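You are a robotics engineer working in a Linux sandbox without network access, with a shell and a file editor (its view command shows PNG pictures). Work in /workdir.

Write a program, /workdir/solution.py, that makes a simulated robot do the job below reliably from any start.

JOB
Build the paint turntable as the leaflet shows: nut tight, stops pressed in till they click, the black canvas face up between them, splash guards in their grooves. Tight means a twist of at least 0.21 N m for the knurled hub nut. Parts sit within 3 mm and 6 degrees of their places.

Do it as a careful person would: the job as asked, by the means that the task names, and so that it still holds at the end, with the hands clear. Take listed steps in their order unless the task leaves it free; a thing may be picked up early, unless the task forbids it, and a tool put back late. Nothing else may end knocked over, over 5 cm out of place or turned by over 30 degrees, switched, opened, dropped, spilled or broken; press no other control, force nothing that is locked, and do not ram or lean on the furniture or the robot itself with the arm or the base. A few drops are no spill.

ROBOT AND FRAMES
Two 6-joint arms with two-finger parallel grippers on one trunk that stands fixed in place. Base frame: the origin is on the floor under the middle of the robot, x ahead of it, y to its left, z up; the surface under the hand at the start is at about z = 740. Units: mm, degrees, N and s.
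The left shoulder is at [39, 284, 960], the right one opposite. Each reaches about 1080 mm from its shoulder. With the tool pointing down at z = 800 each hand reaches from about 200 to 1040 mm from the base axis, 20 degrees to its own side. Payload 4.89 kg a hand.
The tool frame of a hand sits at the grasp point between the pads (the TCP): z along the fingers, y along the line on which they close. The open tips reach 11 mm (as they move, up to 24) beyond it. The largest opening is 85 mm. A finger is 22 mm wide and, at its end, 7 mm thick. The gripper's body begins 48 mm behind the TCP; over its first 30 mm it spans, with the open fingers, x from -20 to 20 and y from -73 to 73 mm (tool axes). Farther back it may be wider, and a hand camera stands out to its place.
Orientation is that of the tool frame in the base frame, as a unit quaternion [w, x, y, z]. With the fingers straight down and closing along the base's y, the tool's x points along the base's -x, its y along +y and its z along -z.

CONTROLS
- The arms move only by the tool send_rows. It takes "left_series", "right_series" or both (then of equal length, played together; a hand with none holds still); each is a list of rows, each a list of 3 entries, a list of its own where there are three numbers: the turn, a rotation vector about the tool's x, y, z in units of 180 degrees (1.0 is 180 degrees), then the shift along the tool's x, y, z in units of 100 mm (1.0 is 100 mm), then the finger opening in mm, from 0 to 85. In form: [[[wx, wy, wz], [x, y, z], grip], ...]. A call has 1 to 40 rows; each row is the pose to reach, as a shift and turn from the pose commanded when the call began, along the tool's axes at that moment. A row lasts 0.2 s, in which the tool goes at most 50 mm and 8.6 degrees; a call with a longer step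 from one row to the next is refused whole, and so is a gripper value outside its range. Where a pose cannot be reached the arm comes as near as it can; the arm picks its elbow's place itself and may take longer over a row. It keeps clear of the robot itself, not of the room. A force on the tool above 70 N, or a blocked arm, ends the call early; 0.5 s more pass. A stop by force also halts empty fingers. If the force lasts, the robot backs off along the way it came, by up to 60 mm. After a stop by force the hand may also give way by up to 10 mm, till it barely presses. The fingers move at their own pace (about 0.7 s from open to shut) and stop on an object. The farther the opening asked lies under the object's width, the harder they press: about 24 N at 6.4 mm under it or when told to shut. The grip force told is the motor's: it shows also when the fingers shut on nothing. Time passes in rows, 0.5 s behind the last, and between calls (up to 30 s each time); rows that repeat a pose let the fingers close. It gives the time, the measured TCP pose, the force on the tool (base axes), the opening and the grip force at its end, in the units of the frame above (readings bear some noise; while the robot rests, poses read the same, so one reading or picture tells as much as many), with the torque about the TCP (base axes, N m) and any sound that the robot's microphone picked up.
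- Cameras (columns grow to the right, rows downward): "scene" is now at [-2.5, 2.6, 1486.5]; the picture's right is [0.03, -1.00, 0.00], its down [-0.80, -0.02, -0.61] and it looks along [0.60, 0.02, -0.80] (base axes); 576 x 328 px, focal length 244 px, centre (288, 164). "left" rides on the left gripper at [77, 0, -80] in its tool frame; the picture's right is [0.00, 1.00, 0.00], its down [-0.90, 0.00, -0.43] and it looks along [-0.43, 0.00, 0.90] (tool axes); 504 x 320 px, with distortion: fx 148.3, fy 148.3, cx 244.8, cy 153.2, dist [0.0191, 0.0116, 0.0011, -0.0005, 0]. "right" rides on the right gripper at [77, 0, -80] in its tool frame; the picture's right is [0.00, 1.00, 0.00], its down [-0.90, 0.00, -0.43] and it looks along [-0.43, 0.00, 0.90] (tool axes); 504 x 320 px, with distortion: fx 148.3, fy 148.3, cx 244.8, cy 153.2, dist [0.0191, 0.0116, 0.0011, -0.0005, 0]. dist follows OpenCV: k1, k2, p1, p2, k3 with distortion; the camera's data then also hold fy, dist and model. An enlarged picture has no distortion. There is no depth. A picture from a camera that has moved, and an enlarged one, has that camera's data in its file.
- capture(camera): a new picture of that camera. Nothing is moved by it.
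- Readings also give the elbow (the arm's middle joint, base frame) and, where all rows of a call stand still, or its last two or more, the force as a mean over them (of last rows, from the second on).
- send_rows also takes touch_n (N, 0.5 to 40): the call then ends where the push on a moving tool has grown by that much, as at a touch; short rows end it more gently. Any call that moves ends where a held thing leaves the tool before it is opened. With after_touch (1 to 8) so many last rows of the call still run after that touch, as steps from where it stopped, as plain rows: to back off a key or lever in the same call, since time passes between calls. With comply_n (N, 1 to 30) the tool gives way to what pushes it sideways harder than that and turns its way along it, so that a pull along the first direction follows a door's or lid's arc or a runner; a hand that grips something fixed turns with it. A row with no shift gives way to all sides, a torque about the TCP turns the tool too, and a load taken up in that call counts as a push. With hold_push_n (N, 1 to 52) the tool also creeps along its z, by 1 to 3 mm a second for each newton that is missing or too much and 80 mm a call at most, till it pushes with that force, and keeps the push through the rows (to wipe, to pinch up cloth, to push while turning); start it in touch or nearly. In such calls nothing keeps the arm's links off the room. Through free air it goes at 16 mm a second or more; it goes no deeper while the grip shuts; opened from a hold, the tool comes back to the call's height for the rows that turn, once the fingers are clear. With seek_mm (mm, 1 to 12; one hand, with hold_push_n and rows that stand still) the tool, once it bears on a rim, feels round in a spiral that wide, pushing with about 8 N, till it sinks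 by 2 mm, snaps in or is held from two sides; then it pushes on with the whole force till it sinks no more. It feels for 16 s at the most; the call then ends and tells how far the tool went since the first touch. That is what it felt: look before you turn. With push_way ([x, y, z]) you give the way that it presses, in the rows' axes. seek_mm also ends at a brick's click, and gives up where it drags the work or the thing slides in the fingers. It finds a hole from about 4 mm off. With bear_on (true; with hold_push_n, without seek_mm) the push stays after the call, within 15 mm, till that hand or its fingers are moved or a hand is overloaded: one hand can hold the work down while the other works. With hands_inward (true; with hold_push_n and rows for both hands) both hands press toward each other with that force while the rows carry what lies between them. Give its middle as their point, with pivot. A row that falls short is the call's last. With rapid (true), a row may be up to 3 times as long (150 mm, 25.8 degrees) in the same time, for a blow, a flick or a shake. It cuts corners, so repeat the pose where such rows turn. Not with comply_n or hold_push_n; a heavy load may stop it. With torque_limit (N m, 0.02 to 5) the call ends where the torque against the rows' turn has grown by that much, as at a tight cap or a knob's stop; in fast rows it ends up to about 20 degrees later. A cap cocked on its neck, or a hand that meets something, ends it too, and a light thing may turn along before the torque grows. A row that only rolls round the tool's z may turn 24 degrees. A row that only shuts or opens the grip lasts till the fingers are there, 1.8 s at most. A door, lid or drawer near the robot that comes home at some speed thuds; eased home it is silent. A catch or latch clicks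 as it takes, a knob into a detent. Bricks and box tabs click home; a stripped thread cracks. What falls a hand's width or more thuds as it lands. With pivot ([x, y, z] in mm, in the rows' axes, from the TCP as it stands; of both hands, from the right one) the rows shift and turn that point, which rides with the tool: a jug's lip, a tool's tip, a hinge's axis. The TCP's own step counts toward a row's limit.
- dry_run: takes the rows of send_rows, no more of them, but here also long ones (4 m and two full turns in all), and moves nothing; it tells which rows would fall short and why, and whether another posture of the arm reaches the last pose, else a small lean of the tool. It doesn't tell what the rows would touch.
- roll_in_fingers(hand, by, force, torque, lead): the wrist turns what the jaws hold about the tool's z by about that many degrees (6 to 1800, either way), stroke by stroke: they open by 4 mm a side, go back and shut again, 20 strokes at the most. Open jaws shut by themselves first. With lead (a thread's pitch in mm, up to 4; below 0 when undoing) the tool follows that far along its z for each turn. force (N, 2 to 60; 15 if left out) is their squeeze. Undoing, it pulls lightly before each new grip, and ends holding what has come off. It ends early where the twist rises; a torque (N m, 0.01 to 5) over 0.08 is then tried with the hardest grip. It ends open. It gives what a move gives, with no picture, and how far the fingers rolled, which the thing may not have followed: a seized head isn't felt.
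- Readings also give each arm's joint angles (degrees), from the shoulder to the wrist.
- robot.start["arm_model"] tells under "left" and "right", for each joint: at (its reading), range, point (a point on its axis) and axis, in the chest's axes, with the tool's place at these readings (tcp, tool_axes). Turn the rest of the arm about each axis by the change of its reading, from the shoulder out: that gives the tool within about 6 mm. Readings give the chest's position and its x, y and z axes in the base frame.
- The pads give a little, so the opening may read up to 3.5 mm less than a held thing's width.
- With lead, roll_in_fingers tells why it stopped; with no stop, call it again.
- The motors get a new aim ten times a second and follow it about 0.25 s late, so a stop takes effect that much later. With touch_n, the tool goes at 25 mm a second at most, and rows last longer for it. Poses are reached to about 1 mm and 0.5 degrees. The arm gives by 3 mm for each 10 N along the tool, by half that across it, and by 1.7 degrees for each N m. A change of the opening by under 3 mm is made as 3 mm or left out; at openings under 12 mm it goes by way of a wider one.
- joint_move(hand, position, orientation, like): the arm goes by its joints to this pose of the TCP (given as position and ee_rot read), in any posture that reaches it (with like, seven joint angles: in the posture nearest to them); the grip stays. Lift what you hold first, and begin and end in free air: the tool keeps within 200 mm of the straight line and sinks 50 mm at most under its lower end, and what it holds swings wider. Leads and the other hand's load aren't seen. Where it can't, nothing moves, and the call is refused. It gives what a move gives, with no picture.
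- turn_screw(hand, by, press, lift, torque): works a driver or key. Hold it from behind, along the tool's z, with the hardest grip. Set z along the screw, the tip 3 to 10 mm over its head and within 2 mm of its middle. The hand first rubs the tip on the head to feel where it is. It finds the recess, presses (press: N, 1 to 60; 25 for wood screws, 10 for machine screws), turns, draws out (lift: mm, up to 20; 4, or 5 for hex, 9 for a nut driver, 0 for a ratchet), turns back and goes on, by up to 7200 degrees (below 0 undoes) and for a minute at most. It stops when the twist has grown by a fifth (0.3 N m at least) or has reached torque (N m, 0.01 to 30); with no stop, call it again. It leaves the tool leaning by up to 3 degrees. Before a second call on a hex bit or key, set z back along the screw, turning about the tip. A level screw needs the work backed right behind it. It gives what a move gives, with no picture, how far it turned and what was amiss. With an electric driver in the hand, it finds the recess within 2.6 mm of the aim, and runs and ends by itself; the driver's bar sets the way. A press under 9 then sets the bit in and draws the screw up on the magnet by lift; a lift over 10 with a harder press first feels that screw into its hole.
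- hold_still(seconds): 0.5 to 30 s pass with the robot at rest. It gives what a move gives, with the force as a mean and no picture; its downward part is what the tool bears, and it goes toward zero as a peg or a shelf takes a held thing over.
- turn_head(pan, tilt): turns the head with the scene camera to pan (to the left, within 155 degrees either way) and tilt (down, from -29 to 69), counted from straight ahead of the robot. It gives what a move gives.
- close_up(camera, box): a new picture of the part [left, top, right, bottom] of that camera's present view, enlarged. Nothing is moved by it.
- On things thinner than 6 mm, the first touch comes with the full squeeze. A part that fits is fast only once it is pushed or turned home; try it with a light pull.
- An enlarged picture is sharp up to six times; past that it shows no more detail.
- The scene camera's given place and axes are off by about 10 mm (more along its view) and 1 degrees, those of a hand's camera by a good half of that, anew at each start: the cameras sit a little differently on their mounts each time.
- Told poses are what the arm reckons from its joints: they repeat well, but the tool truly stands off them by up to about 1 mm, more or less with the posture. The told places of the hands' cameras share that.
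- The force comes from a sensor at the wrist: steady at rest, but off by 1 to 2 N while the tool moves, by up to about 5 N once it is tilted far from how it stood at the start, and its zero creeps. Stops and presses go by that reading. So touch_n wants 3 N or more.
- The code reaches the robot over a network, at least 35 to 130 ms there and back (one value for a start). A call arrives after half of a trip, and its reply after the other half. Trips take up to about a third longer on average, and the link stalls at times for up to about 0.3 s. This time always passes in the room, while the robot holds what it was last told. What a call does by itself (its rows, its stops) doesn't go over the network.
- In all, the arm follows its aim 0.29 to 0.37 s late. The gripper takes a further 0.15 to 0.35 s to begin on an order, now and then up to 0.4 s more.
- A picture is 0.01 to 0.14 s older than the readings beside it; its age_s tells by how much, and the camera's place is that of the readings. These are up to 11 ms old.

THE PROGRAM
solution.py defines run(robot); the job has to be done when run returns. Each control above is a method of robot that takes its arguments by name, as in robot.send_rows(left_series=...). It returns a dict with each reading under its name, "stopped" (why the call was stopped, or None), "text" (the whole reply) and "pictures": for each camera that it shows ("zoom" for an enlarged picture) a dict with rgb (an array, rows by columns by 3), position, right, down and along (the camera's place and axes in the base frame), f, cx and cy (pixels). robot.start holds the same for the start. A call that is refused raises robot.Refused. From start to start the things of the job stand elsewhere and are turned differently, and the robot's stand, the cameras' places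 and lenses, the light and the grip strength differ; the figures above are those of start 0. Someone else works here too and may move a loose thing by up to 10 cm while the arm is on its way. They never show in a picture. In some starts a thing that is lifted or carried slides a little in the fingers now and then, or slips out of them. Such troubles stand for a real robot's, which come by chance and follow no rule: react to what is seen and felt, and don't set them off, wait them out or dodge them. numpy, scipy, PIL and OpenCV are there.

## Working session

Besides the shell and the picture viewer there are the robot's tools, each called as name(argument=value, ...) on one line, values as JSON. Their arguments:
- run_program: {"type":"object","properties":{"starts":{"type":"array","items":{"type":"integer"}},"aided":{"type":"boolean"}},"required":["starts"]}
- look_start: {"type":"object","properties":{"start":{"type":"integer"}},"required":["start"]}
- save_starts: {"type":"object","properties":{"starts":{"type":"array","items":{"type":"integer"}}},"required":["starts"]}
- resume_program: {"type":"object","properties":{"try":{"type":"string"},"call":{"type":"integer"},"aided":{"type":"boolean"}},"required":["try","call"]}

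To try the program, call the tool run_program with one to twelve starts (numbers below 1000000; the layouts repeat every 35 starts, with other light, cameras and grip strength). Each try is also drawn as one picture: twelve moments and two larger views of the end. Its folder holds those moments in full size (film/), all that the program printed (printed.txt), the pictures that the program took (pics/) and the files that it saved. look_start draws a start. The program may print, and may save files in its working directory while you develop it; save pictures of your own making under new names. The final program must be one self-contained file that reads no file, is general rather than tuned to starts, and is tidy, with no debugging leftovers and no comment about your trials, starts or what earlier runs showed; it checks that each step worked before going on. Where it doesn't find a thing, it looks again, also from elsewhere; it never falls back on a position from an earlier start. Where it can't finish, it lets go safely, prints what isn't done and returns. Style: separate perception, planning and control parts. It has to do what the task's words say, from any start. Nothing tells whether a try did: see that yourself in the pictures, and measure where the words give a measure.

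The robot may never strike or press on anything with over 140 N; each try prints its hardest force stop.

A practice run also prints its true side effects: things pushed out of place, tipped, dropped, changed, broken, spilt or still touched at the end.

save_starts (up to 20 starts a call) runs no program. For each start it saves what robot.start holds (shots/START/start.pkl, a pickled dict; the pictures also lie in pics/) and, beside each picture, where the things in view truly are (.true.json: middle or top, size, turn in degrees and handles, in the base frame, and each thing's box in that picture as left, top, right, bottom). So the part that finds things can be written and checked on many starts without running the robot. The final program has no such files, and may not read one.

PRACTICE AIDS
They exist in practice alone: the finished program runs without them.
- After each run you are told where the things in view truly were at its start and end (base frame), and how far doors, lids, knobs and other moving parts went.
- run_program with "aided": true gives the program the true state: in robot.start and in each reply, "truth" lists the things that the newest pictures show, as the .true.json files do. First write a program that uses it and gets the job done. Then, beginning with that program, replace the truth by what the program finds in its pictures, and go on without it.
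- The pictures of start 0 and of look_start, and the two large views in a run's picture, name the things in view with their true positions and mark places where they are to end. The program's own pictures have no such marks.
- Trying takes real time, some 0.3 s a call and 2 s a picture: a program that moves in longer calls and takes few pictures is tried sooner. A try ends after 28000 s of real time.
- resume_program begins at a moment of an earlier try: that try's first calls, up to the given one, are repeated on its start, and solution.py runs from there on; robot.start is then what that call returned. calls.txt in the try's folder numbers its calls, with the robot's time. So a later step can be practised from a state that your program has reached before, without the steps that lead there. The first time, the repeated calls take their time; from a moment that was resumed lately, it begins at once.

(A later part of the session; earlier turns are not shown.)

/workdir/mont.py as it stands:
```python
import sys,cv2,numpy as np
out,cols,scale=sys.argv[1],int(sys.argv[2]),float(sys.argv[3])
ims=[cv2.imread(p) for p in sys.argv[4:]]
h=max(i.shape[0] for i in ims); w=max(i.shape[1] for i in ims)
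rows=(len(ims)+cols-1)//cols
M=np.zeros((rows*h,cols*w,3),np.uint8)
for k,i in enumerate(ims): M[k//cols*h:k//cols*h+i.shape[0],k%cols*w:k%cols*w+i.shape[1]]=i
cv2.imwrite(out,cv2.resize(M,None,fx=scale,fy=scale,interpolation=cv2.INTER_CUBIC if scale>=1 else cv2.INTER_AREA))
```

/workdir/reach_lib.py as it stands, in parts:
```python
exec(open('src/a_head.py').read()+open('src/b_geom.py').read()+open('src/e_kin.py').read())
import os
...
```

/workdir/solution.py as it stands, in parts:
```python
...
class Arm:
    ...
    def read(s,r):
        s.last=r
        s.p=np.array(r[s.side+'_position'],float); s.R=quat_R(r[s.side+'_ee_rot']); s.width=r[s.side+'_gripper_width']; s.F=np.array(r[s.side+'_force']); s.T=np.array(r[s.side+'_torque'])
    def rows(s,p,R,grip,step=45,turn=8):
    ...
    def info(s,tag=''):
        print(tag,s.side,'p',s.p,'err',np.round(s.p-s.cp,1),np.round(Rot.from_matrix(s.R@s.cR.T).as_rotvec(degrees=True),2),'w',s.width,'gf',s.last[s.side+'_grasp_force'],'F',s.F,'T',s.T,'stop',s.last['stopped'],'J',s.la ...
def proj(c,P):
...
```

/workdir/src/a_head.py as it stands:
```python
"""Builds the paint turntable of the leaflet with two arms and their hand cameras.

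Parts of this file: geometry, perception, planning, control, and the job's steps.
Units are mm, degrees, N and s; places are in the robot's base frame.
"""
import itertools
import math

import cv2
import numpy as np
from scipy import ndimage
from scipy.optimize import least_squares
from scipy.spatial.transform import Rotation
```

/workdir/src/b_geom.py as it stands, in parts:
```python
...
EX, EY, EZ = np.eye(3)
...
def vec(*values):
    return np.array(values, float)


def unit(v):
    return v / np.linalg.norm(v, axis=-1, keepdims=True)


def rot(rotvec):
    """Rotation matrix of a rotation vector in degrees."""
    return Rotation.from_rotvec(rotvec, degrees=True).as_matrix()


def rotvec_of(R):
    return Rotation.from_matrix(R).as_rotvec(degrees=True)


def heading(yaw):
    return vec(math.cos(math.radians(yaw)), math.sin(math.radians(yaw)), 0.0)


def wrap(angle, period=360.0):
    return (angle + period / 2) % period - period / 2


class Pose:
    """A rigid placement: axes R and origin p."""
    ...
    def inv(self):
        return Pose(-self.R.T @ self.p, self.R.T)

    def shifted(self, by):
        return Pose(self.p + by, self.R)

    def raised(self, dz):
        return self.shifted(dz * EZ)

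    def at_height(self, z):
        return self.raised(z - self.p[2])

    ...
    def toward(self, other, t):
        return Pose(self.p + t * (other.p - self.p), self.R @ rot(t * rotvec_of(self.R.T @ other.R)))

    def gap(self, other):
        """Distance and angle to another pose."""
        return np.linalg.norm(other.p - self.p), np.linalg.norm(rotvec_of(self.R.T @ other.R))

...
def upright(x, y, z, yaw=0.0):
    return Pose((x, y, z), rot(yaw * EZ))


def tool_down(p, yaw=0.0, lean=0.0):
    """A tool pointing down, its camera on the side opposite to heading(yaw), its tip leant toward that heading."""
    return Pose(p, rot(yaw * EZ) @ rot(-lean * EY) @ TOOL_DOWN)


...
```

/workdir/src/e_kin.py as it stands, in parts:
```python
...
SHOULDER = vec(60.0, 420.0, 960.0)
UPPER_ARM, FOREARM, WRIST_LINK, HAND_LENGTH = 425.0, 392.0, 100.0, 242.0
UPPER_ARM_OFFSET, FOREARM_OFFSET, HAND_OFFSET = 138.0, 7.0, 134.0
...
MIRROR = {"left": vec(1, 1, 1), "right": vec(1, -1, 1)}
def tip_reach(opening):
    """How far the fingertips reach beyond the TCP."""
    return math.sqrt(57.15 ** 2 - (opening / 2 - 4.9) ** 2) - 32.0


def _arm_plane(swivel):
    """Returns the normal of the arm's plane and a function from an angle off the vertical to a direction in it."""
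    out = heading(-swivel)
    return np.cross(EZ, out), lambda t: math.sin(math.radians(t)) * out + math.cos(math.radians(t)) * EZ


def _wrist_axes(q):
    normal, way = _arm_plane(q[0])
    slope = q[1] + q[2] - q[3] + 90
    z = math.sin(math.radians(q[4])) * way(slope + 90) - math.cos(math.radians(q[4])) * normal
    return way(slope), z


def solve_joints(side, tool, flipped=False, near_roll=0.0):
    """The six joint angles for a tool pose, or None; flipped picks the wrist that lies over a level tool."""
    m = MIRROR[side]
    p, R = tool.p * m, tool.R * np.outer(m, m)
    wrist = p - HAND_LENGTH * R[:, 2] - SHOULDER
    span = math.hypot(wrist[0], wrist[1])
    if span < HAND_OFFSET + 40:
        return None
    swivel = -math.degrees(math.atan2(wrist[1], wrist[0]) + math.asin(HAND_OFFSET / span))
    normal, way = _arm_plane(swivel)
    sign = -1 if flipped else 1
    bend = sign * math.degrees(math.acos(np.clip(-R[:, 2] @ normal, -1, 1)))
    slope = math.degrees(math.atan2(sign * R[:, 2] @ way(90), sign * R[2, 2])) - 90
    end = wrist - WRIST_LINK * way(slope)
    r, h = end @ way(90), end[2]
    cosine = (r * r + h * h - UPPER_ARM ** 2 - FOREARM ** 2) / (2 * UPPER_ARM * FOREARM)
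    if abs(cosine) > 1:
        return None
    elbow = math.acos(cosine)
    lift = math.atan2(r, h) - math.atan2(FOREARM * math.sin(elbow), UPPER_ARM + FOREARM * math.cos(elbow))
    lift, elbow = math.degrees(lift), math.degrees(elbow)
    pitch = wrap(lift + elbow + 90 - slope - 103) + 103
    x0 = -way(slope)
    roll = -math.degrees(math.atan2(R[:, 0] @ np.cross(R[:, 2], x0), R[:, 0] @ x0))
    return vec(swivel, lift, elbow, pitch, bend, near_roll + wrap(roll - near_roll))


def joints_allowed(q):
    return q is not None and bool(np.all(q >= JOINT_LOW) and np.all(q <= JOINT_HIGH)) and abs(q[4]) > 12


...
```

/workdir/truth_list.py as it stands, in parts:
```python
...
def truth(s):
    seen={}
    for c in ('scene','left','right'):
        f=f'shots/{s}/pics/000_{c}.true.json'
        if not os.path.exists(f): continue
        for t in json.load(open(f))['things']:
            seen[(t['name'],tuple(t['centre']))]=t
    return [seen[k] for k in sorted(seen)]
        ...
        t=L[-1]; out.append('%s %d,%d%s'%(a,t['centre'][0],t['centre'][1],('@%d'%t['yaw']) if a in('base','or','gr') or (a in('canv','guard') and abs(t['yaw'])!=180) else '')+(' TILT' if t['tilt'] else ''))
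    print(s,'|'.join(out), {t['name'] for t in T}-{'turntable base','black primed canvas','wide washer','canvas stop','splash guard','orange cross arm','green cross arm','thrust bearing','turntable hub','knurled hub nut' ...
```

```bash
cd /workdir; python3 - <<'E'
s=open('src/e_kin.py').read()
s=s.replace('''def joints_allowed(q):''','''def tool_pose(side, q):
    """The tool pose at these joint angles."""
    normal, way = _arm_plane(q[0])
    a, z = _wrist_axes(q)
    p = (SHOULDER - HAND_OFFSET * normal + UPPER_ARM * way(q[1]) + FOREARM * way(q[1] + q[2])
         + WRIST_LINK * a + HAND_LENGTH * z)
    m = MIRROR[side]
    return Pose(p * m, np.c_[-a, np.cross(a, z), z] @ rot(-q[5] * EZ) * np.outer(m, m))


def joints_allowed(q):''')
open('src/e_kin.py','w').write(s)
E
cat > exp_lib.py <<'E'
class Arm:
    def __init__(s, robot, side):
        s.robot, s.side = robot, side
        s.read(robot.start); s.aim = s.pose; s.grip = min(85.0, s.width) if robot.start[side+'_grasp_force']<3 else 0.0
    def read(s, r):
        s.last = r; g = lambda k: r[s.side + '_' + k]
        w, x, y, z = g('ee_rot')
        s.pose = Pose(g('position'), Rotation.from_quat([x, y, z, w]).as_matrix())
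        s.width, s.force, s.torque, s.gf = g('gripper_width'), np.array(g('force')), np.array(g('torque')), g('grasp_force')
        s.q = np.delete(np.array(g('joint angles')), 2)
        return r
    def row(s, pose, grip):
        d = s.aim.inv() @ pose
        return [(rotvec_of(d.R) / 180).tolist(), (d.p / 100).tolist(), float(grip)]
    def follow(s, poses, step=45, turn=8, hold=0, grip=None, **kw):
        if grip is not None: s.grip = grip
        path, at = [], s.aim
        for p in poses:
            d, a = at.gap(p); n = max(1, math.ceil(d / step), math.ceil(a / turn))
            path += [at.toward(p, k / n) for k in range(1, n + 1)]; at = p
        path += [path[-1]] * hold
        for i in range(0, len(path), 40):
            part = path[i:i + 40]
            r = s.read(s.robot.send_rows(**{s.side + '_series': [s.row(p, s.grip) for p in part]}, **kw))
            if r['stopped'] or 'hold_push_n' in kw or 'comply_n' in kw:
                s.aim = s.pose; break
            s.aim = part[-1]
        return r
    def go(s, pose, **kw):
        r = s.follow([pose], **kw)
        if not r['stopped'] and not ({'touch_n','hold_push_n','comply_n','torque_limit'} & set(kw)):
            d, a = s.pose.gap(pose)
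            if (d > 1.1 or a > 0.6) and np.linalg.norm(s.force)<4.5:
                s.aim = s.pose; r = s.follow([pose])
        return r
    def arc(s, target, flipped=False):
        q0 = solve_joints(s.side, s.aim, s.q[4] < 0, s.q[5]); q1 = solve_joints(s.side, target, flipped)
        assert joints_allowed(q1), (q1, target.p)
        fine = [tool_pose(s.side, q0 + t * (q1 - q0)) for t in np.linspace(0, 1, 200)]
        out, at = [], fine[0]
        for a, b in zip(fine, fine[1:]):
            d, an = at.gap(b)
            if d > 45 or an > 8: out.append(a); at = a
        s.follow(out + [target]); return s.go(target) if s.pose.gap(target)[0]>1.1 else None
    def travel(s, target, z=900):
        if s.aim.p[2] < z - 5: s.go(s.reachable(s.aim.at_height(z)))
        s.arc(s.reachable(target.at_height(max(z, target.p[2])))); return s.go(target)
    def reachable(s, pose):
        back = unit((SHOULDER * MIRROR[s.side] - pose.p) * vec(1, 1, 0))
        for k in range(30):
            if joints_allowed(solve_joints(s.side, pose.shifted(5 * k * back))): return pose.shifted(5 * k * back)
        raise ValueError(pose.p)
    def jaws(s, w): return s.follow([s.aim], grip=w)
    def say(s, tag=''):
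        extra = [l for l in s.last['text'].split('\n') if l.split(':')[0].replace('left_', '').replace('right_', '') not in ('time_s', 'position', 'ee_rot', 'force', 'torque', 'gripper_width', 'grasp_force', 'joint angles', 'elbow', 'chest position', 'chest axes', 'head pan, tilt') and 'allow a turn' not in l]
        print('%5.0f'%s.last['time_s'], tag, s.side[0], s.pose.p, 'w', s.width, 'gf', s.gf, 'F', s.force, 'T', s.torque, ' | '.join(extra)[:330])
    def look(s, P, mag):
        q = s.pose.inv()(P) - vec(77, 0, -80); z = q @ vec(-0.43, 0, 0.903)
        u, v = 244.8 + 148.3 * q[1] / z, 153.2 + 148.3 * (q @ vec(-0.903, 0, -0.43)) / z
        a, b = 252 / mag, 160 / mag
        u, v = np.clip(u, a + .01, 504 - a - .01), np.clip(v, b + .01, 320 - b - .01)
        r = s.robot.close_up(camera=s.side, box=[float(x) for x in (u - a, v - b, u + a, v + b)])
        s.truth = r.get('truth'); return r
def tr(t, *names):
    t = t['things'] if isinstance(t, dict) else t
    return [(x['name'], x['centre'], x['yaw'], x['tilt'], x['foot_top_z']) for x in t if any(n in x['name'] for n in names)]
E
cat > mk_exp.sh <<'E'
cat src/a_head.py src/b_geom.py src/e_kin.py exp_lib.py - > solution.py
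E
sh mk_exp.sh <<'E'
def run(robot):
    L,R=Arm(robot,'left'),Arm(robot,'right')
    R.travel(tool_down([450,-420,1150]))
    S=vec(655,-60,0)
    def pick(P,dia,tipz,yaw=0):
        t=tool_down([P[0],P[1],tipz+tip_reach(dia)],yaw)
        L.grip=min(85,dia+16); L.travel(t.raised(55)); L.look(P,5)
        L.go(t,step=20); L.jaws(dia-8); L.say('grip'); L.go(t.raised(50),step=15); L.look(L.pose([0,0,20]),5); L.say('lifted'); print(tr(L.truth,'washer','bear','hub'))
    def put(dia,tipz):
        t=tool_down([S[0],S[1],tipz+tip_reach(dia)])
        L.travel(t.shifted([60,0,45])); L.look(S+[0,0,787],6)
        L.go(t.raised(45)); L.go(t.raised(-2),step=3,touch_n=4); L.say('down')
        L.jaws(dia+10); L.go(t.shifted([0,0,60])); L.look(S+[0,0,770],5); print(tr(L.truth,'washer','bear','hub','base'))
    pick([841,71,759],34,756.5); put(34,757)
    pick([360,-46,745],40,742,90); put(40,761)
    pick([459,-36,768],56,746,66-90); put(56,776)
E
```

```text
(no output)
```

run_program(starts=[2], aided=true)

```text
start 2: the program ran to its end; ended at 67 s after 56 calls; force stops 0; side effects: none; picture: runs/010_start2/film.png
truly, at the start (base frame, mm): turntable base middle [655.0, -60.0, 783.0], turned 180.0 degrees; wide washer middle [841.0, 71.0, 759.0], turned 180.0 degrees; wide washer middle [841.0, -1.0, 759.0], turned 180.0 degrees; thrust bearing middle [360.0, -46.0, 745.0], turned 95.0 degrees; turntable hub middle [459.0, -36.0, 768.0], turned 66.0 degrees; orange cross arm middle [981.0, -98.0, 747.0], turned -166.0 degrees; green cross arm middle [992.0, -226.0, 747.0], turned 144.0 degrees; black primed canvas middle [975.0, 20.0, 789.0], turned 180.0 degrees; splash guard middle [360.0, -103.0, 793.0], turned 180.0 degrees;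 splash guard middle [360.0, -138.0, 793.0], turned 180.0 degrees; splash guard middle [360.0, -173.0, 793.0], turned 180.0 degrees; splash guard middle [360.0, -208.0, 793.0], turned 180.0 degrees; knurled hub nut middle [261.0, 19.0, 747.0], turned 2.0 degrees; canvas stop middle [446.0, 85.0, 761.0], turned 180.0 degrees; canvas stop middle [392.0, 85.0, 761.0], turned 180.0 degrees; canvas stop middle [338.0, 85.0, 761.0], turned 180.0 degrees
truly, at the end (base frame, mm): turntable base middle [655.0, -60.0, 783.0], turned 180.0 degrees; wide washer middle [655.0, -61.0, 758.0], turned 180.0 degrees; wide washer middle [841.0, -1.0, 759.0], turned 180.0 degrees; thrust bearing middle [631.0, -80.0, 764.0], turned 37.0 degrees; turntable hub middle [656.0, -59.0, 798.0], turned 91.0 degrees; orange cross arm middle [981.0, -98.0, 747.0], turned -166.0 degrees; green cross arm middle [992.0, -226.0, 747.0], turned 144.0 degrees; black primed canvas middle [975.0, 20.0, 789.0], turned 180.0 degrees; splash guard middle [360.0, -106.0, 793.0], turned 180.0 degrees; splash guard middle [360.0, -138.0, 793.0], turned 180.0 degrees; splash guard middle [360.0, -173.0, 793.0], turned 180.0 degrees; splash guard middle [360.0, -208.0, 793.0], turned 180.0 degrees; knurled hub nut middle [261.0, 19.0, 747.0], turned 2.0 degrees; canvas stop middle [446.0, 85.0, 761.0], turned 180.0 degrees; canvas stop middle [392.0, 85.0, 761.0], turned 180.0 degrees; canvas stop middle [338.0, 85.0, 761.0], turned 180.0 degrees
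.0, 0, [740.0, 754.0])]
   30 grip l [359.6 -46.  765.6] w 38.8 gf 20.4 F [0.1 0.1 0.3] T [-0.01  0.02  0.03] left_mean force: [0.08, 0.02, 0.54] | right_mean force: [0.45, 0.04, -0.18]
   32 lifted l [360.  -45.9 815.7] w 38.8 gf 19.9 F [ 0.1  0.1 -1.3] T [-0.01  0.03 -0.02] 
[('wide washer', [655.0, -61.0, 758.0], 180.0, 0, [757.0, 759.0]), ('wide washer', [841.0, -1.0, 759.0], 180.0, 0, [758.0, 760.0]), ('thrust bearing', [359.0, -47.0, 795.0], 105.0, 0, [790.0, 801.0]), ('turntable hub', [459.0, -36.0, 768.0], 66.0, 0, [740.0, 797.0]), ('knurled hub nut', [261.0, 19.0, 747.0], 2.0, 0, [740.0, 754.0])]
   42 down l [655.5 -60.8 793.5] w 32.5 gf 0.2 F [0.  0.1 1.3] T [-0.03  0.    0.01] stopped in row 15 (left hand): the force on the tool changed by as much as was asked; the commanded pose now lies on the row's line, as far along as the tool got
[('turntable base', [655.0, -60.0, 783.0], 180.0, 0, [740.0, 827.0]), ('wide washer', [655.0, -61.0, 758.0], 180.0, 0, [757.0, 759.0]), ('wide washer', [841.0, -1.0, 759.0], 180.0, 0, [758.0, 760.0]), ('thrust bearing', [631.0, -80.0, 764.0], 37.0, 3, [757.0, 771.0]), ('turntable hub', [459.0, -36.0, 768.0], 66.0, 0, [740.0, 797.0]), ('knurled hub nut', [261.0, 19.0, 747.0], 2.0, 0, [740.0, 754.0])]
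   52 grip l [459.6 -36.1 766.4] w 55.9 gf 26.7 F [0.1 0.  0.1] T [-0.02  0.    0.04] left_mean force: [-0.2, -0.03, 0.35] | right_mean force: [0.36, 0.01, -0.08]
   54 lifted l [459.6 -36.2 816.8] w 55.9 gf 26.8 F [ 0.2 -0.2 -1.4] T [0.02 0.04 0.03] 
[('wide washer', [655.0, -61.0, 758.0], 180.0, 0, [757.0, 759.0]), ('wide washer', [841.0, -1.0, 759.0], 180.0, 0, [758.0, 760.0]), ('thrust bearing', [631.0, -80.0, 764.0], 37.0, 3, [757.0, 771.0]), ('turntable hub', [459.0, -36.0, 819.0], 66.0, 0, [790.0, 847.0]), ('knurled hub nut', [261.0, 19.0, 747.0], 2.0, 0, [740.0, 754.0])]
   64 down l [655.4 -60.3 796.7] w 55.9 gf 26.8 F [0.2 0.2 1.2] T [-0.04  0.07  0.02] stopped in row 16 (left hand): the force on the tool changed by as much as was asked; the commanded pose now lies on the row's line, as far along as the tool got
[('turntable base', [655.0, -60.0, 783.0], 180.0, 0, [740.0, 827.0]), ('wide washer', [655.0, -61.0, 758.0], 180.0, 0, [757.0, 759.0]), ('wide washer', [841.0, -1.0, 759.0], 180.0, 0, [758.0, 760.0]), ('thrust bearing', [631.0, -80.0, 764.0], 37.0, 3, [757.0, 770.0]), ('turntable hub', [656.0, -59.0, 798.0], 91.0, 5, [766.0, 829.0]), ('knurled hub nut', [261.0, 19.0, 747.0], 2.0, 0, [740.0, 754.0])]
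```

```bash
cd /workdir; d=$(ls -d runs/* | tail -1); tail -1 $d/calls.txt; python3 mont.py v/a.png 4 0.8 $(ls $d/pics/*zoom.png)
```

```text
56 66.6 s close_up
```

View /workdir/v/a.png

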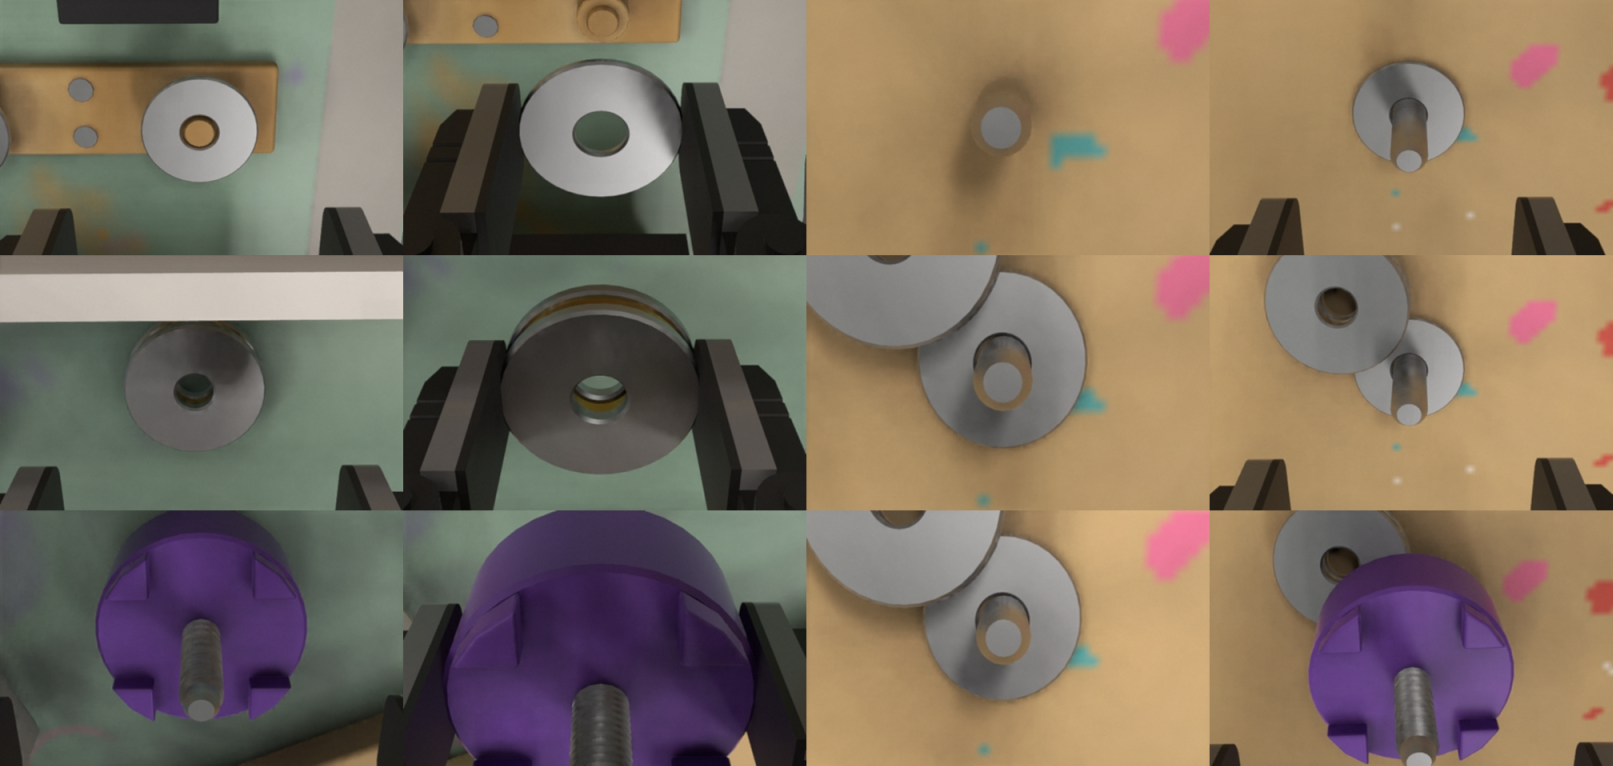

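```bash
cd /workdir; d=$(ls -d runs/* | tail -1); cut -c1-330 $d/printed.txt | head -5; sed -n 20,40p $d/calls.txt; ls $d/film
```

```text
    9 grip l [841.   71.  780.1] w 34.0 gf 27.1 F [0.4 0.3 0.3] T [-0.05  0.07  0.01] left_mean force: [0.19, 0.12, 0.38] | right_mean force: [0.18, 0.24, -0.04]
   11 lifted l [840.6  71.1 830.1] w 34.0 gf 27.2 F [-0.1  0.  -0.8] T [-0.01 -0.01 -0.01] 
[('wide washer', [841.0, 70.0, 809.0], 180.0, 1, [808.0, 810.0]), ('wide washer', [841.0, -1.0, 759.0], 180.0, 0, [758.0, 760.0]), ('thrust bearing', [360.0, -46.0, 745.0], 95.0, 0, [740.0, 751.0]), ('turntable hub', [459.0, -36.0, 768.0], 66.0, 0, [740.0, 797.0]), ('knurled hub nut', [261.0, 19.0, 747.0], 2.0, 0, [740.0, 754.0]
   20 down l [655.1 -59.9 781.1] w 34.0 gf 26.5 F [-0.2  0.4  0.9] T [-0.06  0.01  0.04] stopped in row 16 (left hand): the force on the tool changed by as much as was asked; the commanded pose now lies on the row's line, as far along as the tool got
[('turntable base', [655.0, -60.0, 783.0], 180.0, 0, [740.0, 827.0]), ('wide washer', [655.0, -61.0, 758.0], 180.0, 0, [757.0, 759.0]), ('wide washer', [841.0, -1.0, 759.0], 180.0, 0, [758.0, 760.0]), ('thrust bearing', [360.0, -46.0, 745.0], 95.0, 0, [740.0, 751.0]), ('turntable hub', [459.0, -36.0, 768.0], 66.0, 0, [740.0, 797
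20 26.2 s send_rows
21 27.2 s send_rows
22 27.3 s close_up
23 28.5 s send_rows
24 30.3 s send_rows
25 31.8 s send_rows
26 31.8 s close_up
27 32.8 s send_rows
28 35.5 s send_rows
29 36.5 s send_rows
30 37.5 s send_rows
31 37.6 s close_up
32 38.6 s send_rows
33 42.2 s send_rows
34 43.4 s send_rows
35 44.5 s send_rows
36 44.5 s close_up
37 46.1 s send_rows
38 47.8 s send_rows
39 48.8 s send_rows
40 49.6 s send_rows
00_0s.png
01_6s.png
02_12s.png
03_20s.png
04_26s.png
05_32s.png
06_43s.png
07_49s.png
08_55s.png
09_60s.png
10_66s.png
11_67s.png
```

```bash
cd /workdir; python3 - <<'E'
s=open('exp_lib.py').read()
s=s.replace("            if r['stopped'] or 'hold_push_n'","            if r['stopped'] and 'touch_n' not in kw: s.say('STOP')\n            if r['stopped'] or 'hold_push_n'")
s=s.replace("and 'allow a turn' not in l]","and 'allow a turn' not in l and 'mean force' not in l]").replace("' | '.join(extra)[:330]","' | '.join(extra).replace('the force on the tool changed by as much as was asked; the commanded pose now lies on the row\\'s line, as far along as the tool got','touch')[:400]")
s=s.replace("return [(x['name'], x['centre'], x['yaw'], x['tilt'], x['foot_top_z']) for x in t if any(n in x['name'] for n in names)]","return ' ; '.join('%s %s y%d t%d z%s'%(x['name'][-10:], [int(c) for c in x['centre']], x['yaw'], x['tilt'], [int(c) for c in x['foot_top_z']]) for x in t if any(n in x['name'] for n in names))")
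open('exp_lib.py','w').write(s)
E
sed -n 14,19p runs/010_start2/calls.txt
sh mk_exp.sh <<'E'
def run(robot):
    L,R=Arm(robot,'left'),Arm(robot,'right')
    S=vec(655,-60,0)
    def pick(P,dia,tipz,yaw=0):
        t=tool_down([P[0],P[1],tipz+tip_reach(dia)],yaw)
        L.grip=min(85,dia+16); L.travel(t.raised(55)); L.look(P,5)
        L.go(t,step=20); L.jaws(dia-8); L.go(t.raised(50),step=15); L.look(L.pose([0,0,20]),5); L.say('lifted')
    def put(dia,tipz,name):
        t=tool_down([S[0],S[1],tipz+tip_reach(dia)])
        L.travel(t.shifted([60,0,45])); L.look(S+[0,0,787],6)
        L.go(t.raised(45)); L.go(t.raised(-2),step=3,touch_n=4); L.say('down')
        L.jaws(dia+10); L.go(t.shifted([30,0,60])); L.look(S+[0,0,770],5); print(tr(L.truth,name))
    pick([360,-46,745],40,742,-90); put(40,761,'bear')
    pick([459,-36,768],56,746,66-90); put(56,776,'hub')
    L.travel(tool_down([450,380,950]))
    def bar(C,yaw,off,lean,pyaw,name):
        d=heading(yaw); t=tool_down([0,0,0],yaw,lean); t.p=vec(C[0],C[1],742+11*math.sin(math.radians(lean)))-off*d-t.R[:,2]*25
        R.grip=38; R.travel(R.reachable(t.raised(40))); R.look(vec(*C,754)-40*d,3)
        R.go(t,step=20); R.jaws(16); R.say('grip'); R.go(R.reachable(t.raised(50)),step=15); R.look(R.pose([-30,0,20]),3); R.say('lifted'); print(tr(R.truth,name))
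        rel=upright(C[0],C[1],740,yaw).inv()@t
        t=upright(S[0],S[1],794,pyaw)@rel
        R.travel(t.raised(45),z=920); R.look(S+[0,0,827],4)
        R.go(t.raised(-2),step=2,touch_n=3); R.say('down'); R.look(S+[0,0,800],4);print(tr(R.truth,name,'hub'))
        R.jaws(36); R.go(t.raised(60)); R.look(S+[0,0,800],3); print(tr(R.truth,name,'hub'))
    bar((981,-98),14,60,10,0,'orange')
    bar((992,-226),-36,70,0,90,'green')
E
```

```text
14 15.7 s send_rows
15 19.8 s send_rows
16 21.1 s send_rows
17 22.1 s send_rows
18 22.1 s close_up
19 23.2 s send_rows
```

resume_program(try="runs/010_start2", call=17, aided=true)

```text
start 2: the program ran to its end; ended at 129 s after 86 calls; force stops 1, the hardest at 78 N; side effects: none; picture: runs/011_start2/film.png
truly, at the start (base frame, mm): turntable base middle [655.0, -60.0, 783.0], turned 180.0 degrees; wide washer middle [841.0, 71.0, 759.0], turned 180.0 degrees; wide washer middle [841.0, -1.0, 759.0], turned 180.0 degrees; thrust bearing middle [360.0, -46.0, 745.0], turned 95.0 degrees; turntable hub middle [459.0, -36.0, 768.0], turned 66.0 degrees; orange cross arm middle [981.0, -98.0, 747.0], turned -166.0 degrees; green cross arm middle [992.0, -226.0, 747.0], turned 144.0 degrees; black primed canvas middle [975.0, 20.0, 789.0], turned 180.0 degrees; splash guard middle [360.0, -103.0, 793.0], turned 180.0 degrees; splash guard middle [360.0, -138.0, 793.0], turned 180.0 degrees; splash guard middle [360.0, -173.0, 793.0], turned 180.0 degrees; splash guard middle [360.0, -208.0, 793.0], turned 180.0 degrees; knurled hub nut middle [261.0, 19.0, 747.0], turned 2.0 degrees; canvas stop middle [446.0, 85.0, 761.0], turned 180.0 degrees; canvas stop middle [392.0, 85.0, 761.0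], turned 180.0 degrees; canvas stop middle [338.0, 85.0, 761.0], turned 180.0 degrees
truly, at the end (base frame, mm): turntable base middle [655.0, -60.0, 783.0], turned 180.0 degrees; wide washer middle [655.0, -61.0, 758.0], turned 180.0 degrees; wide washer middle [841.0, -1.0, 759.0], turned 180.0 degrees; thrust bearing middle [632.0, -79.0, 764.0], turned 172.0 degrees; turntable hub middle [455.0, -46.0, 768.0], turned 65.0 degrees; orange cross arm middle [655.0, -60.0, 776.0], turned 179.0 degrees; green cross arm middle [655.0, -60.0, 783.0], turned -94.0 degrees; black primed canvas middle [975.0, 20.0, 789.0], turned 180.0 degrees; splash guard middle [365.0, -105.0, 793.0], turned -180.0 degrees; splash guard middle [360.0, -138.0, 793.0], turned 180.0 degrees; splash guard middle [360.0, -173.0, 793.0], turned 180.0 degrees; splash guard middle [360.0, -208.0, 793.0], turned 180.0 degrees; knurled hub nut middle [261.0, 19.0, 747.0], turned 2.0 degrees; canvas stop middle [446.0, 85.0, 761.0], turned 180.0 degrees; canvas stop middle [392.0, 85.0, 761.0], turned 180.0 degrees; canvas stop middle [338.0, 85.0, 761.0], turned 180.0 degrees
5.3 814.8] w 38.8 gf 20.3 F [ 0.1  0.1 -1.1] T [-0.01  0.03  0.02] 
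   40 STOP l [682.6 -68.9 904.7] w 32.0 gf 0.1 F [-0.1  0.1  0.1] T [-0.01 -0.01  0.  ] heard: thud | stopped in row 11 (left hand): the held thing left the tool; the commanded pose is now the measured one
   47 down l [655.5 -60.6 793.4] w 32.5 gf 0.5 F [0.  0.2 1. ] T [-0.05  0.02  0.01] stopped in row 15 (left hand): touch
st bearing [632, -79, 764] y172 t4 z[756, 771]
   57 STOP l [463.5 -40.4 789.3] w 50.8 gf 0.9 F [-4.6 -2.4 -1.5] T [ 0.13 -0.4   0.03] stops so far: 1, the hardest at 78 N | stopped in row 1 (left hand): the force on the tool passed its limit at 78 N (the readings are from after the stop); the commanded pose is now the measured one
   60 lifted l [459.6 -36.2 816.8] w 47.9 gf 0.0 F [0.7 0.1 0.1] T [-0.01  0.1   0.03] stops so far: 1, the hardest at 78 N
   69 down l [655.2 -60.5 794.4] w 47.9 gf 0.0 F [-0.1  0.6  0.3] T [-0.07  0.    0.02] stops so far: 1, the hardest at 78 N
ntable hub [455, -46, 768] y65 t0 z[740, 797] ; ed hub nut [261, 19, 747] y2 t0 z[740, 754]
   87 grip r [ 918.3 -112.8  769.1] w 24.0 gf 26.9 F [0.7 0.5 0.1] T [-0.08  0.12  0.  ] stops so far: 1, the hardest at 78 N
   90 lifted r [ 919.  -113.7  819.2] w 24.0 gf 26.7 F [ 0.3  0.4 -1. ] T [-0.07  0.09 -0.02] stops so far: 1, the hardest at 78 N
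 cross arm [981, -99, 798] y-166 t0 z[790, 805]
  100 down r [591.9 -59.6 819.2] w 24.0 gf 26.6 F [ 0.3  0.2 -0.4] T [-0.04  0.11  0.01] stops so far: 1, the hardest at 78 N
ntable hub [455, -46, 768] y65 t0 z[740, 797] ;  cross arm [656, -60, 798] y180 t0 z[790, 805] ; ed hub nut [261, 19, 747] y2 t0 z[740, 754]
ntable hub [455, -46, 768] y65 t0 z[740, 797] ;  cross arm [655, -60, 776] y179 t9 z[757, 795] ; ed hub nut [261, 19, 747] y2 t0 z[740, 754]
  112 grip r [ 935.8 -185.   766.6] w 24.0 gf 29.8 F [0.2 0.3 0.3] T [-0.05  0.01  0.01] stops so far: 1, the hardest at 78 N
  113 lifted r [ 935.6 -184.6  817. ] w 24.0 gf 29.7 F [ 0.3  0.1 -0.9] T [ 0.03  0.09 -0.02] stops so far: 1, the hardest at 78 N
 cross arm [992, -226, 797] y144 t0 z[790, 804]
  126 down r [ 655.1 -130.2  819. ] w 24.0 gf 30.0 F [ 0.6 -0.2 -0.3] T [-0.02  0.1   0.01] stops so far: 1, the hardest at 78 N
ntable hub [455, -46, 768] y65 t0 z[740, 797] ;  cross arm [655, -61, 799] y-90 t0 z[792, 807] ; ed hub nut [261, 19, 747] y2 t0 z[740, 754]
ntable hub [455, -46, 768] y65 t0 z[740, 797] ;  cross arm [655, -60, 783] y-94 t9 z[765, 800] ; ed hub nut [261, 19, 747] y2 t0 z[740, 754]
```

```bash
cd /workdir; d=$(ls -d runs/* | tail -1); tail -1 $d/calls.txt; python3 mont.py v/a.png 4 0.8 $(ls $d/pics/*zoom.png | tail -12)
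```

```text
103 128.7 s close_up
```

View /workdir/v/a.png

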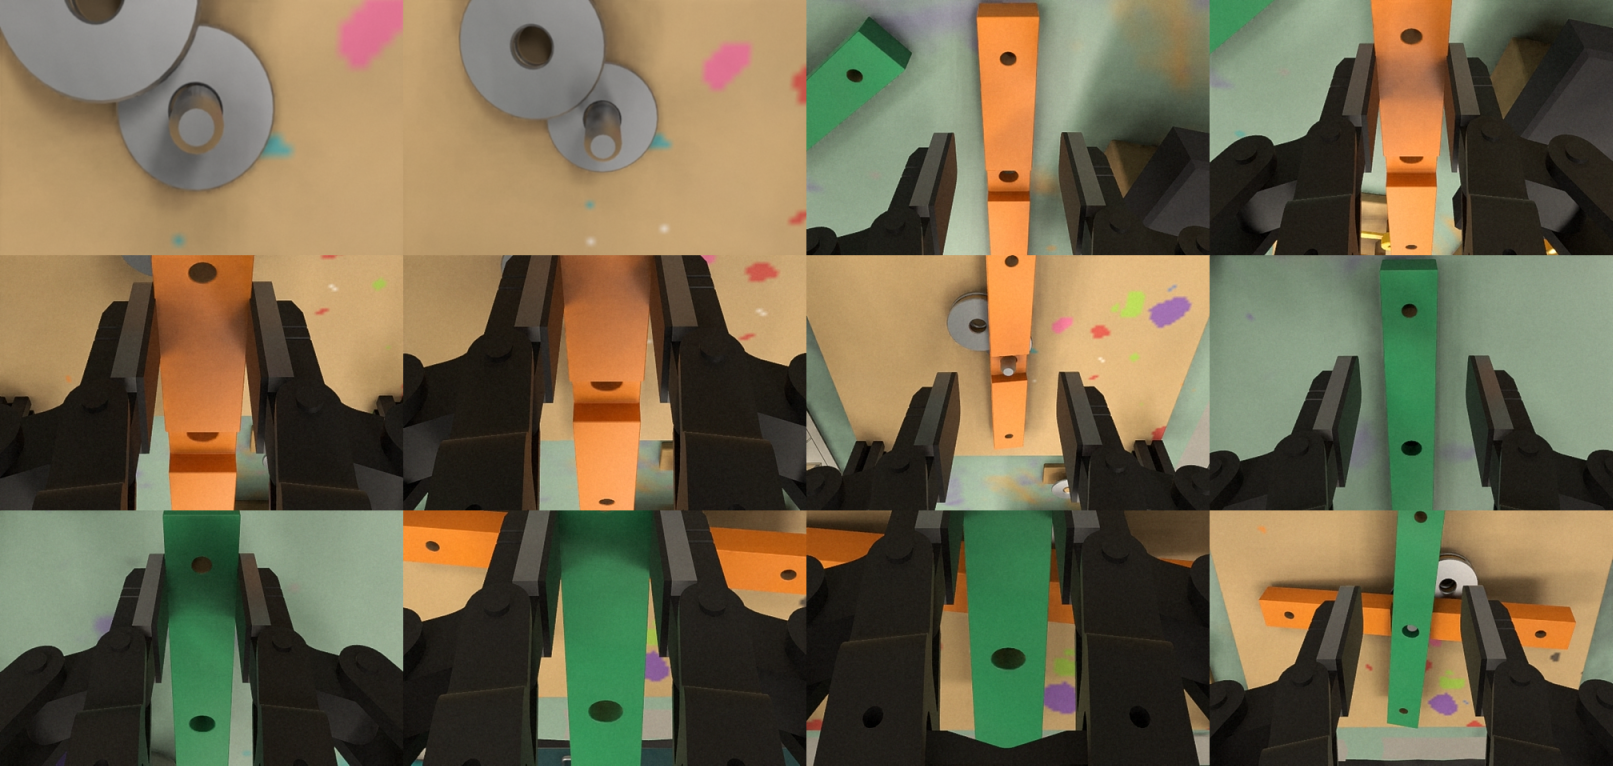

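```bash
cd /workdir; d=runs/011_start2; ls $d/pics/*zoom.png | tr '\n' ' '; ls $d/film; python3 mont.py v/a.png 3 0.8 $(ls $d/pics/*zoom.png | head -6) 
```

```text
runs/011_start2/pics/029_zoom.png runs/011_start2/pics/035_zoom.png runs/011_start2/pics/042_zoom.png runs/011_start2/pics/048_zoom.png runs/011_start2/pics/055_zoom.png runs/011_start2/pics/061_zoom.png runs/011_start2/pics/066_zoom.png runs/011_start2/pics/072_zoom.png runs/011_start2/pics/082_zoom.png runs/011_start2/pics/088_zoom.png runs/011_start2/pics/093_zoom.png runs/011_start2/pics/096_zoom.png runs/011_start2/pics/099_zoom.png runs/011_start2/pics/106_zoom.png runs/011_start2/pics/111_zoom.png runs/011_start2/pics/118_zoom.png runs/011_start2/pics/121_zoom.png runs/011_start2/pics/124_zoom.png 00_0s.png
01_12s.png
02_26s.png
03_40s.png
04_52s.png
05_63s.png
06_69s.png
07_82s.png
08_93s.png
09_106s.png
10_119s.png
11_129s.png
```

View /workdir/v/a.png

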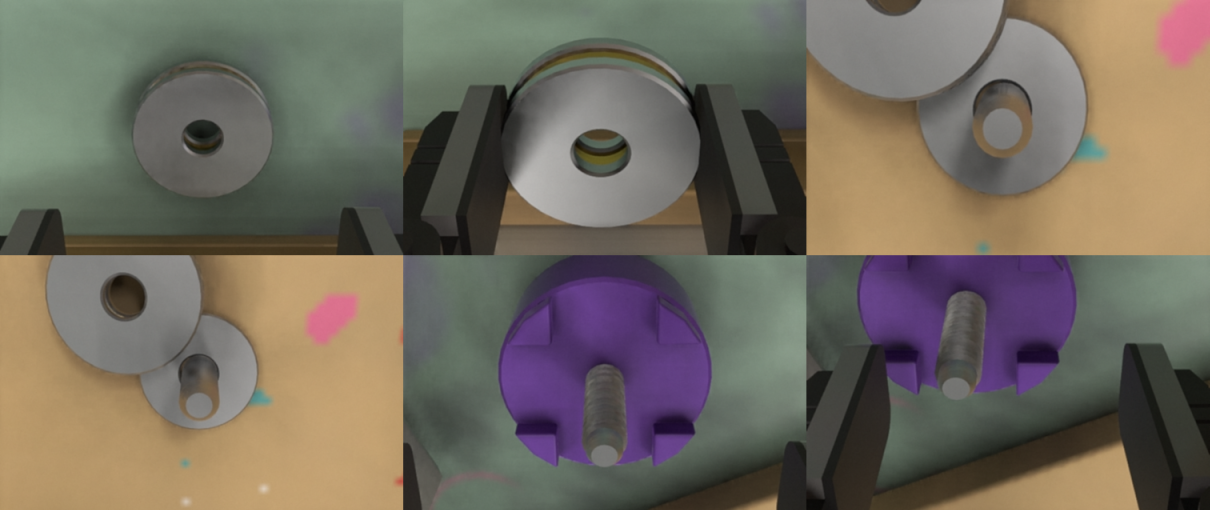

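```bash
cd /workdir; python3 -c "
from truth_list import truth
print([(t['name'],t['centre'],t['yaw']) for t in truth(18) if 'hub' in t['name']])"
sh mk_exp.sh <<'E'
def run(robot):
    L,R=Arm(robot,'left'),Arm(robot,'right')
    R.travel(tool_down([450,-420,1150]))
    S=vec(655,-10,0)
    hy=[t for t in (robot.start['truth']['things'] if isinstance(robot.start['truth'],dict) else robot.start['truth']) if t['name']=='turntable hub'][0]['yaw']
    def pick(P,dia,tipz,yaw=0):
        t=tool_down([P[0],P[1],tipz+tip_reach(dia)],yaw)
        L.grip=min(85,dia+16); L.travel(t.raised(55)); L.look(P,5)
        L.go(t,step=5,touch_n=6); L.jaws(dia-8); L.go(t.raised(50),step=15); L.look(L.pose([0,0,20]),4); L.say('lifted')
    def put(dia,tipz,name,h=45):
        t=tool_down([S[0],S[1],tipz+tip_reach(dia)])
        L.travel(t.shifted([60,0,h])); L.look(S+[0,0,tipz+20],6)
        L.go(t.raised(h)); L.go(t.raised(-3),step=3,touch_n=4); L.say('down')
        L.jaws(dia+10); L.go(t.shifted([0,0,60])); L.look(S+[0,0,tipz+10],5); print(tr(L.truth,name))
    pick([841,121,759],34,756.5); put(34,757,'wash')
    pick([351,44,745],40,742,0); put(40,761,'bear')
    pick([452,41,768],56,746,wrap(hy,90)); put(56,776,'hub')
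    L.travel(tool_down([450,380,950]))
    def bar(C,yaw,off,lean,pyaw,name):
        d=heading(yaw); t=tool_down([0,0,0],yaw,lean); t.p=vec(C[0],C[1],742+11*math.sin(math.radians(lean)))-off*d-t.R[:,2]*25
        R.grip=38; R.travel(R.reachable(t.raised(40)),z=920); R.look(vec(*C,754)-40*d,3)
        R.go(t,step=5,touch_n=6); R.jaws(16); R.say('grip'); R.go(R.reachable(t.raised(50)),step=15); R.look(R.pose([-30,0,20]),3); print(tr(R.truth,name))
        rel=upright(C[0],C[1],740,yaw).inv()@t
        t=upright(S[0],S[1],794,pyaw)@rel
        R.travel(t.raised(45),z=920); R.look(S+[0,0,827],4)
        R.go(t.raised(-4),step=2,touch_n=3); R.say('down'); R.look(S+[0,0,800],4);print(tr(R.truth,name,'e hub'))
        R.jaws(36); R.go(t.raised(60)); R.look(S+[0,0,800],3); print(tr(R.truth,name,'e hub'))
    bar((939,-91),4,50,0,0,'orange')
    bar((990,-38),0,80,20,90,'green')
    R.travel(tool_down([450,-420,1150]),z=950)
    pick([841,49,759],34,756.5); put(34,806.5,'wash')
    L.go(L.aim.raised(20))
E
```

```text
[('knurled hub nut', [262.0, 43.0, 747.0], 0.0), ('turntable hub', [452.0, 41.0, 768.0], 106.0)]
```

run_program(starts=[18], aided=true)

```text
start 18: the program ran to its end; ended at 169 s after 126 calls; force stops 0; side effects: none; picture: runs/012_start18/film.png
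truly, at the start (base frame, mm): turntable base middle [655.0, -10.0, 783.0], turned 180.0 degrees; wide washer middle [841.0, 121.0, 759.0], turned 180.0 degrees; wide washer middle [841.0, 49.0, 759.0], turned 180.0 degrees; thrust bearing middle [351.0, 44.0, 745.0], turned -15.0 degrees; turntable hub middle [452.0, 41.0, 768.0], turned 106.0 degrees; orange cross arm middle [939.0, -91.0, 747.0], turned 4.0 degrees; green cross arm middle [990.0, -38.0, 747.0], turned 180.0 degrees; black primed canvas middle [975.0, 70.0, 789.0], turned 180.0 degrees; splash guard middle [360.0, -53.0, 793.0], turned 180.0 degrees; splash guard middle [360.0, -88.0, 793.0], turned 180.0 degrees; splash guard middle [360.0, -123.0, 793.0], turned 180.0 degrees; splash guard middle [360.0, -158.0, 793.0], turned 180.0 degrees; knurled hub nut middle [262.0, 43.0, 747.0], turned 0.0 degrees; canvas stop middle [446.0, 135.0, 761.0], turned 180.0 degrees; canvas stop middle [392.0, 135.0, 761.0], turned 180.0 degrees; canvas stop middle [338.0, 135.0, 761.0], turned 180.0 degrees
truly, at the end (base frame, mm): turntable base middle [655.0, -10.0, 783.0], turned 180.0 degrees; wide washer middle [841.0, 113.0, 758.0], turned -179.0 degrees; wide washer middle [842.0, 42.0, 758.0], turned 178.0 degrees; turntable hub middle [655.0, -11.0, 797.0], turned 91.0 degrees; orange cross arm middle [655.0, -10.0, 799.0], turned 1.0 degrees; green cross arm middle [655.0, -10.0, 799.0], turned -89.0 degrees; black primed canvas middle [976.0, 71.0, 789.0], turned -180.0 degrees; splash guard middle [360.0, -53.0, 793.0], turned 180.0 degrees; splash guard middle [360.0, -88.0, 793.0], turned 180.0 degrees; splash guard middle [360.0, -123.0, 793.0], turned 180.0 degrees; splash guard middle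 [360.0, -158.0, 793.0], turned 180.0 degrees; knurled hub nut middle [262.0, 43.0, 747.0], turned 0.0 degrees; canvas stop middle [446.0, 135.0, 761.0], turned 180.0 degrees; canvas stop middle [392.0, 135.0, 761.0], turned 180.0 degrees; canvas stop middle [338.0, 135.0, 761.0], turned 180.0 degrees; canvas stop middle [284.0, 135.0, 761.0], turned 180.0 degrees
   11 STOP l [841.  121.2 780.2] w 22.8 gf 0.0 F [-0.1 -0.3  1. ] T [ 0.05 -0.02  0.03] stopped in row 1 (left hand): the held thing left the tool; the commanded pose is now the measured one
   12 lifted l [840.7 121.4 830.2] w 25.6 gf 0.0 F [ 0.2 -0.1 -0.1] T [0.02 0.04 0.  ] 
   21 down l [654.5 -10.  780.3] w 25.6 gf 0.1 F [ 0.2 -0.2  1.1] T [0.05 0.03 0.01] stopped in row 16 (left hand): touch
ide washer [841, 113, 758] y-179 t41 z[746, 770] ; ide washer [841, 49, 759] y180 t0 z[758, 760]
   36 lifted l [350.5  43.8 815.8] w 38.4 gf 27.1 F [-0.4  0.1 -1.3] T [-0.01 -0.07  0.  ] 
   46 down l [654.6 -10.1 781.5] w 38.4 gf 27.3 F [0.  0.2 0.2] T [-0.03 -0.01  0.02] stopped in row 16 (left hand): touch
st bearing [655, -11, 762] y-15 t0 z[757, 768]
   60 lifted l [451.8  40.4 815.8] w 56.0 gf 27.2 F [-0.1  0.2 -0.8] T [ 0.   -0.03  0.  ] 
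   70 down l [655.3 -10.4 794. ] w 56.0 gf 26.9 F [-0.3  0.   1. ] T [ 0.03 -0.03  0.01] stopped in row 16 (left hand): touch
ntable hub [655, -11, 797] y90 t0 z[768, 825] ; ed hub nut [262, 43, 747] y0 t0 z[740, 754]
   90 grip r [889.2 -94.5 767. ] w 24.0 gf 27.3 F [ 0.5 -0.1 -0.3] T [0.01 0.06 0.01] 
 cross arm [939, -91, 797] y4 t0 z[790, 804]
  103 down r [605.1 -10.  819.5] w 24.0 gf 27.5 F [ 0.2 -0.4  0.6] T [0.05 0.05 0.  ] stopped in row 25 (right hand): touch
ntable hub [655, -10, 797] y90 t1 z[768, 826] ;  cross arm [655, -10, 799] y0 t1 z[792, 807]
ntable hub [655, -10, 797] y90 t0 z[768, 825] ;  cross arm [655, -10, 799] y0 t0 z[792, 806]
  117 grip r [901.  -38.7 770. ] w 24.0 gf 27.4 F [-1.3 -0.8 -0.6] T [ 0.03 -0.19  0.05] 
 cross arm [991, -38, 796] y-180 t0 z[789, 804]
  131 down r [656.9 -97.2 840.4] w 24.0 gf 27.3 F [ 0.  -0.5 -2.2] T [0.01 0.02 0.04] the right forearm leant on something, up to 44 N | hardest press of base, trunk or arm so far: 44 N | stopped in row 21 (right hand): touch
ntable hub [655, -9, 797] y91 t2 z[767, 827] ;  cross arm [656, -8, 818] y-89 t0 z[811, 825]
ntable hub [655, -11, 797] y91 t0 z[768, 825] ;  cross arm [655, -10, 799] y-89 t0 z[792, 806]
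  155 lifted l [840.2  48.8 830.9] w 26.0 gf 0.0 F [ 0.  -0.3 -0.2] T [ 0.05  0.01 -0.01] hardest press of base, trunk or arm so far: 44 N
  165 down l [654.7 -10.2 829.6] w 26.4 gf 0.2 F [-0.1 -0.3  1.1] T [ 0.08 -0.01  0.03] hardest press of base, trunk or arm so far: 44 N | stopped in row 16 (left hand): touch
ide washer [841, 113, 758] y-179 t41 z[746, 770] ; ide washer [842, 42, 758] y178 t43 z[744, 772]
```

```bash
cd /workdir; d=$(ls -d runs/* | tail -1); tail -1 $d/calls.txt; cat $d/printed.txt | head -12; python3 mont.py v/a.png 4 0.7 $(ls $d/pics/*zoom.png | tail -12)
```

```text
126 168.7 s send_rows
   11 STOP l [841.  121.2 780.2] w 22.8 gf 0.0 F [-0.1 -0.3  1. ] T [ 0.05 -0.02  0.03] stopped in row 1 (left hand): the held thing left the tool; the commanded pose is now the measured one
   12 lifted l [840.7 121.4 830.2] w 25.6 gf 0.0 F [ 0.2 -0.1 -0.1] T [0.02 0.04 0.  ] 
   21 down l [654.5 -10.  780.3] w 25.6 gf 0.1 F [ 0.2 -0.2  1.1] T [0.05 0.03 0.01] stopped in row 16 (left hand): touch
ide washer [841, 113, 758] y-179 t41 z[746, 770] ; ide washer [841, 49, 759] y180 t0 z[758, 760]
   36 lifted l [350.5  43.8 815.8] w 38.4 gf 27.1 F [-0.4  0.1 -1.3] T [-0.01 -0.07  0.  ] 
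   46 down l [654.6 -10.1 781.5] w 38.4 gf 27.3 F [0.  0.2 0.2] T [-0.03 -0.01  0.02] stopped in row 16 (left hand): touch
st bearing [655, -11, 762] y-15 t0 z[757, 768]
   60 lifted l [451.8  40.4 815.8] w 56.0 gf 27.2 F [-0.1  0.2 -0.8] T [ 0.   -0.03  0.  ] 
   70 down l [655.3 -10.4 794. ] w 56.0 gf 26.9 F [-0.3  0.   1. ] T [ 0.03 -0.03  0.01] stopped in row 16 (left hand): touch
ntable hub [655, -11, 797] y90 t0 z[768, 825] ; ed hub nut [262, 43, 747] y0 t0 z[740, 754]
   90 grip r [889.2 -94.5 767. ] w 24.0 gf 27.3 F [ 0.5 -0.1 -0.3] T [0.01 0.06 0.01] 
 cross arm [939, -91, 797] y4 t0 z[790, 804]
```

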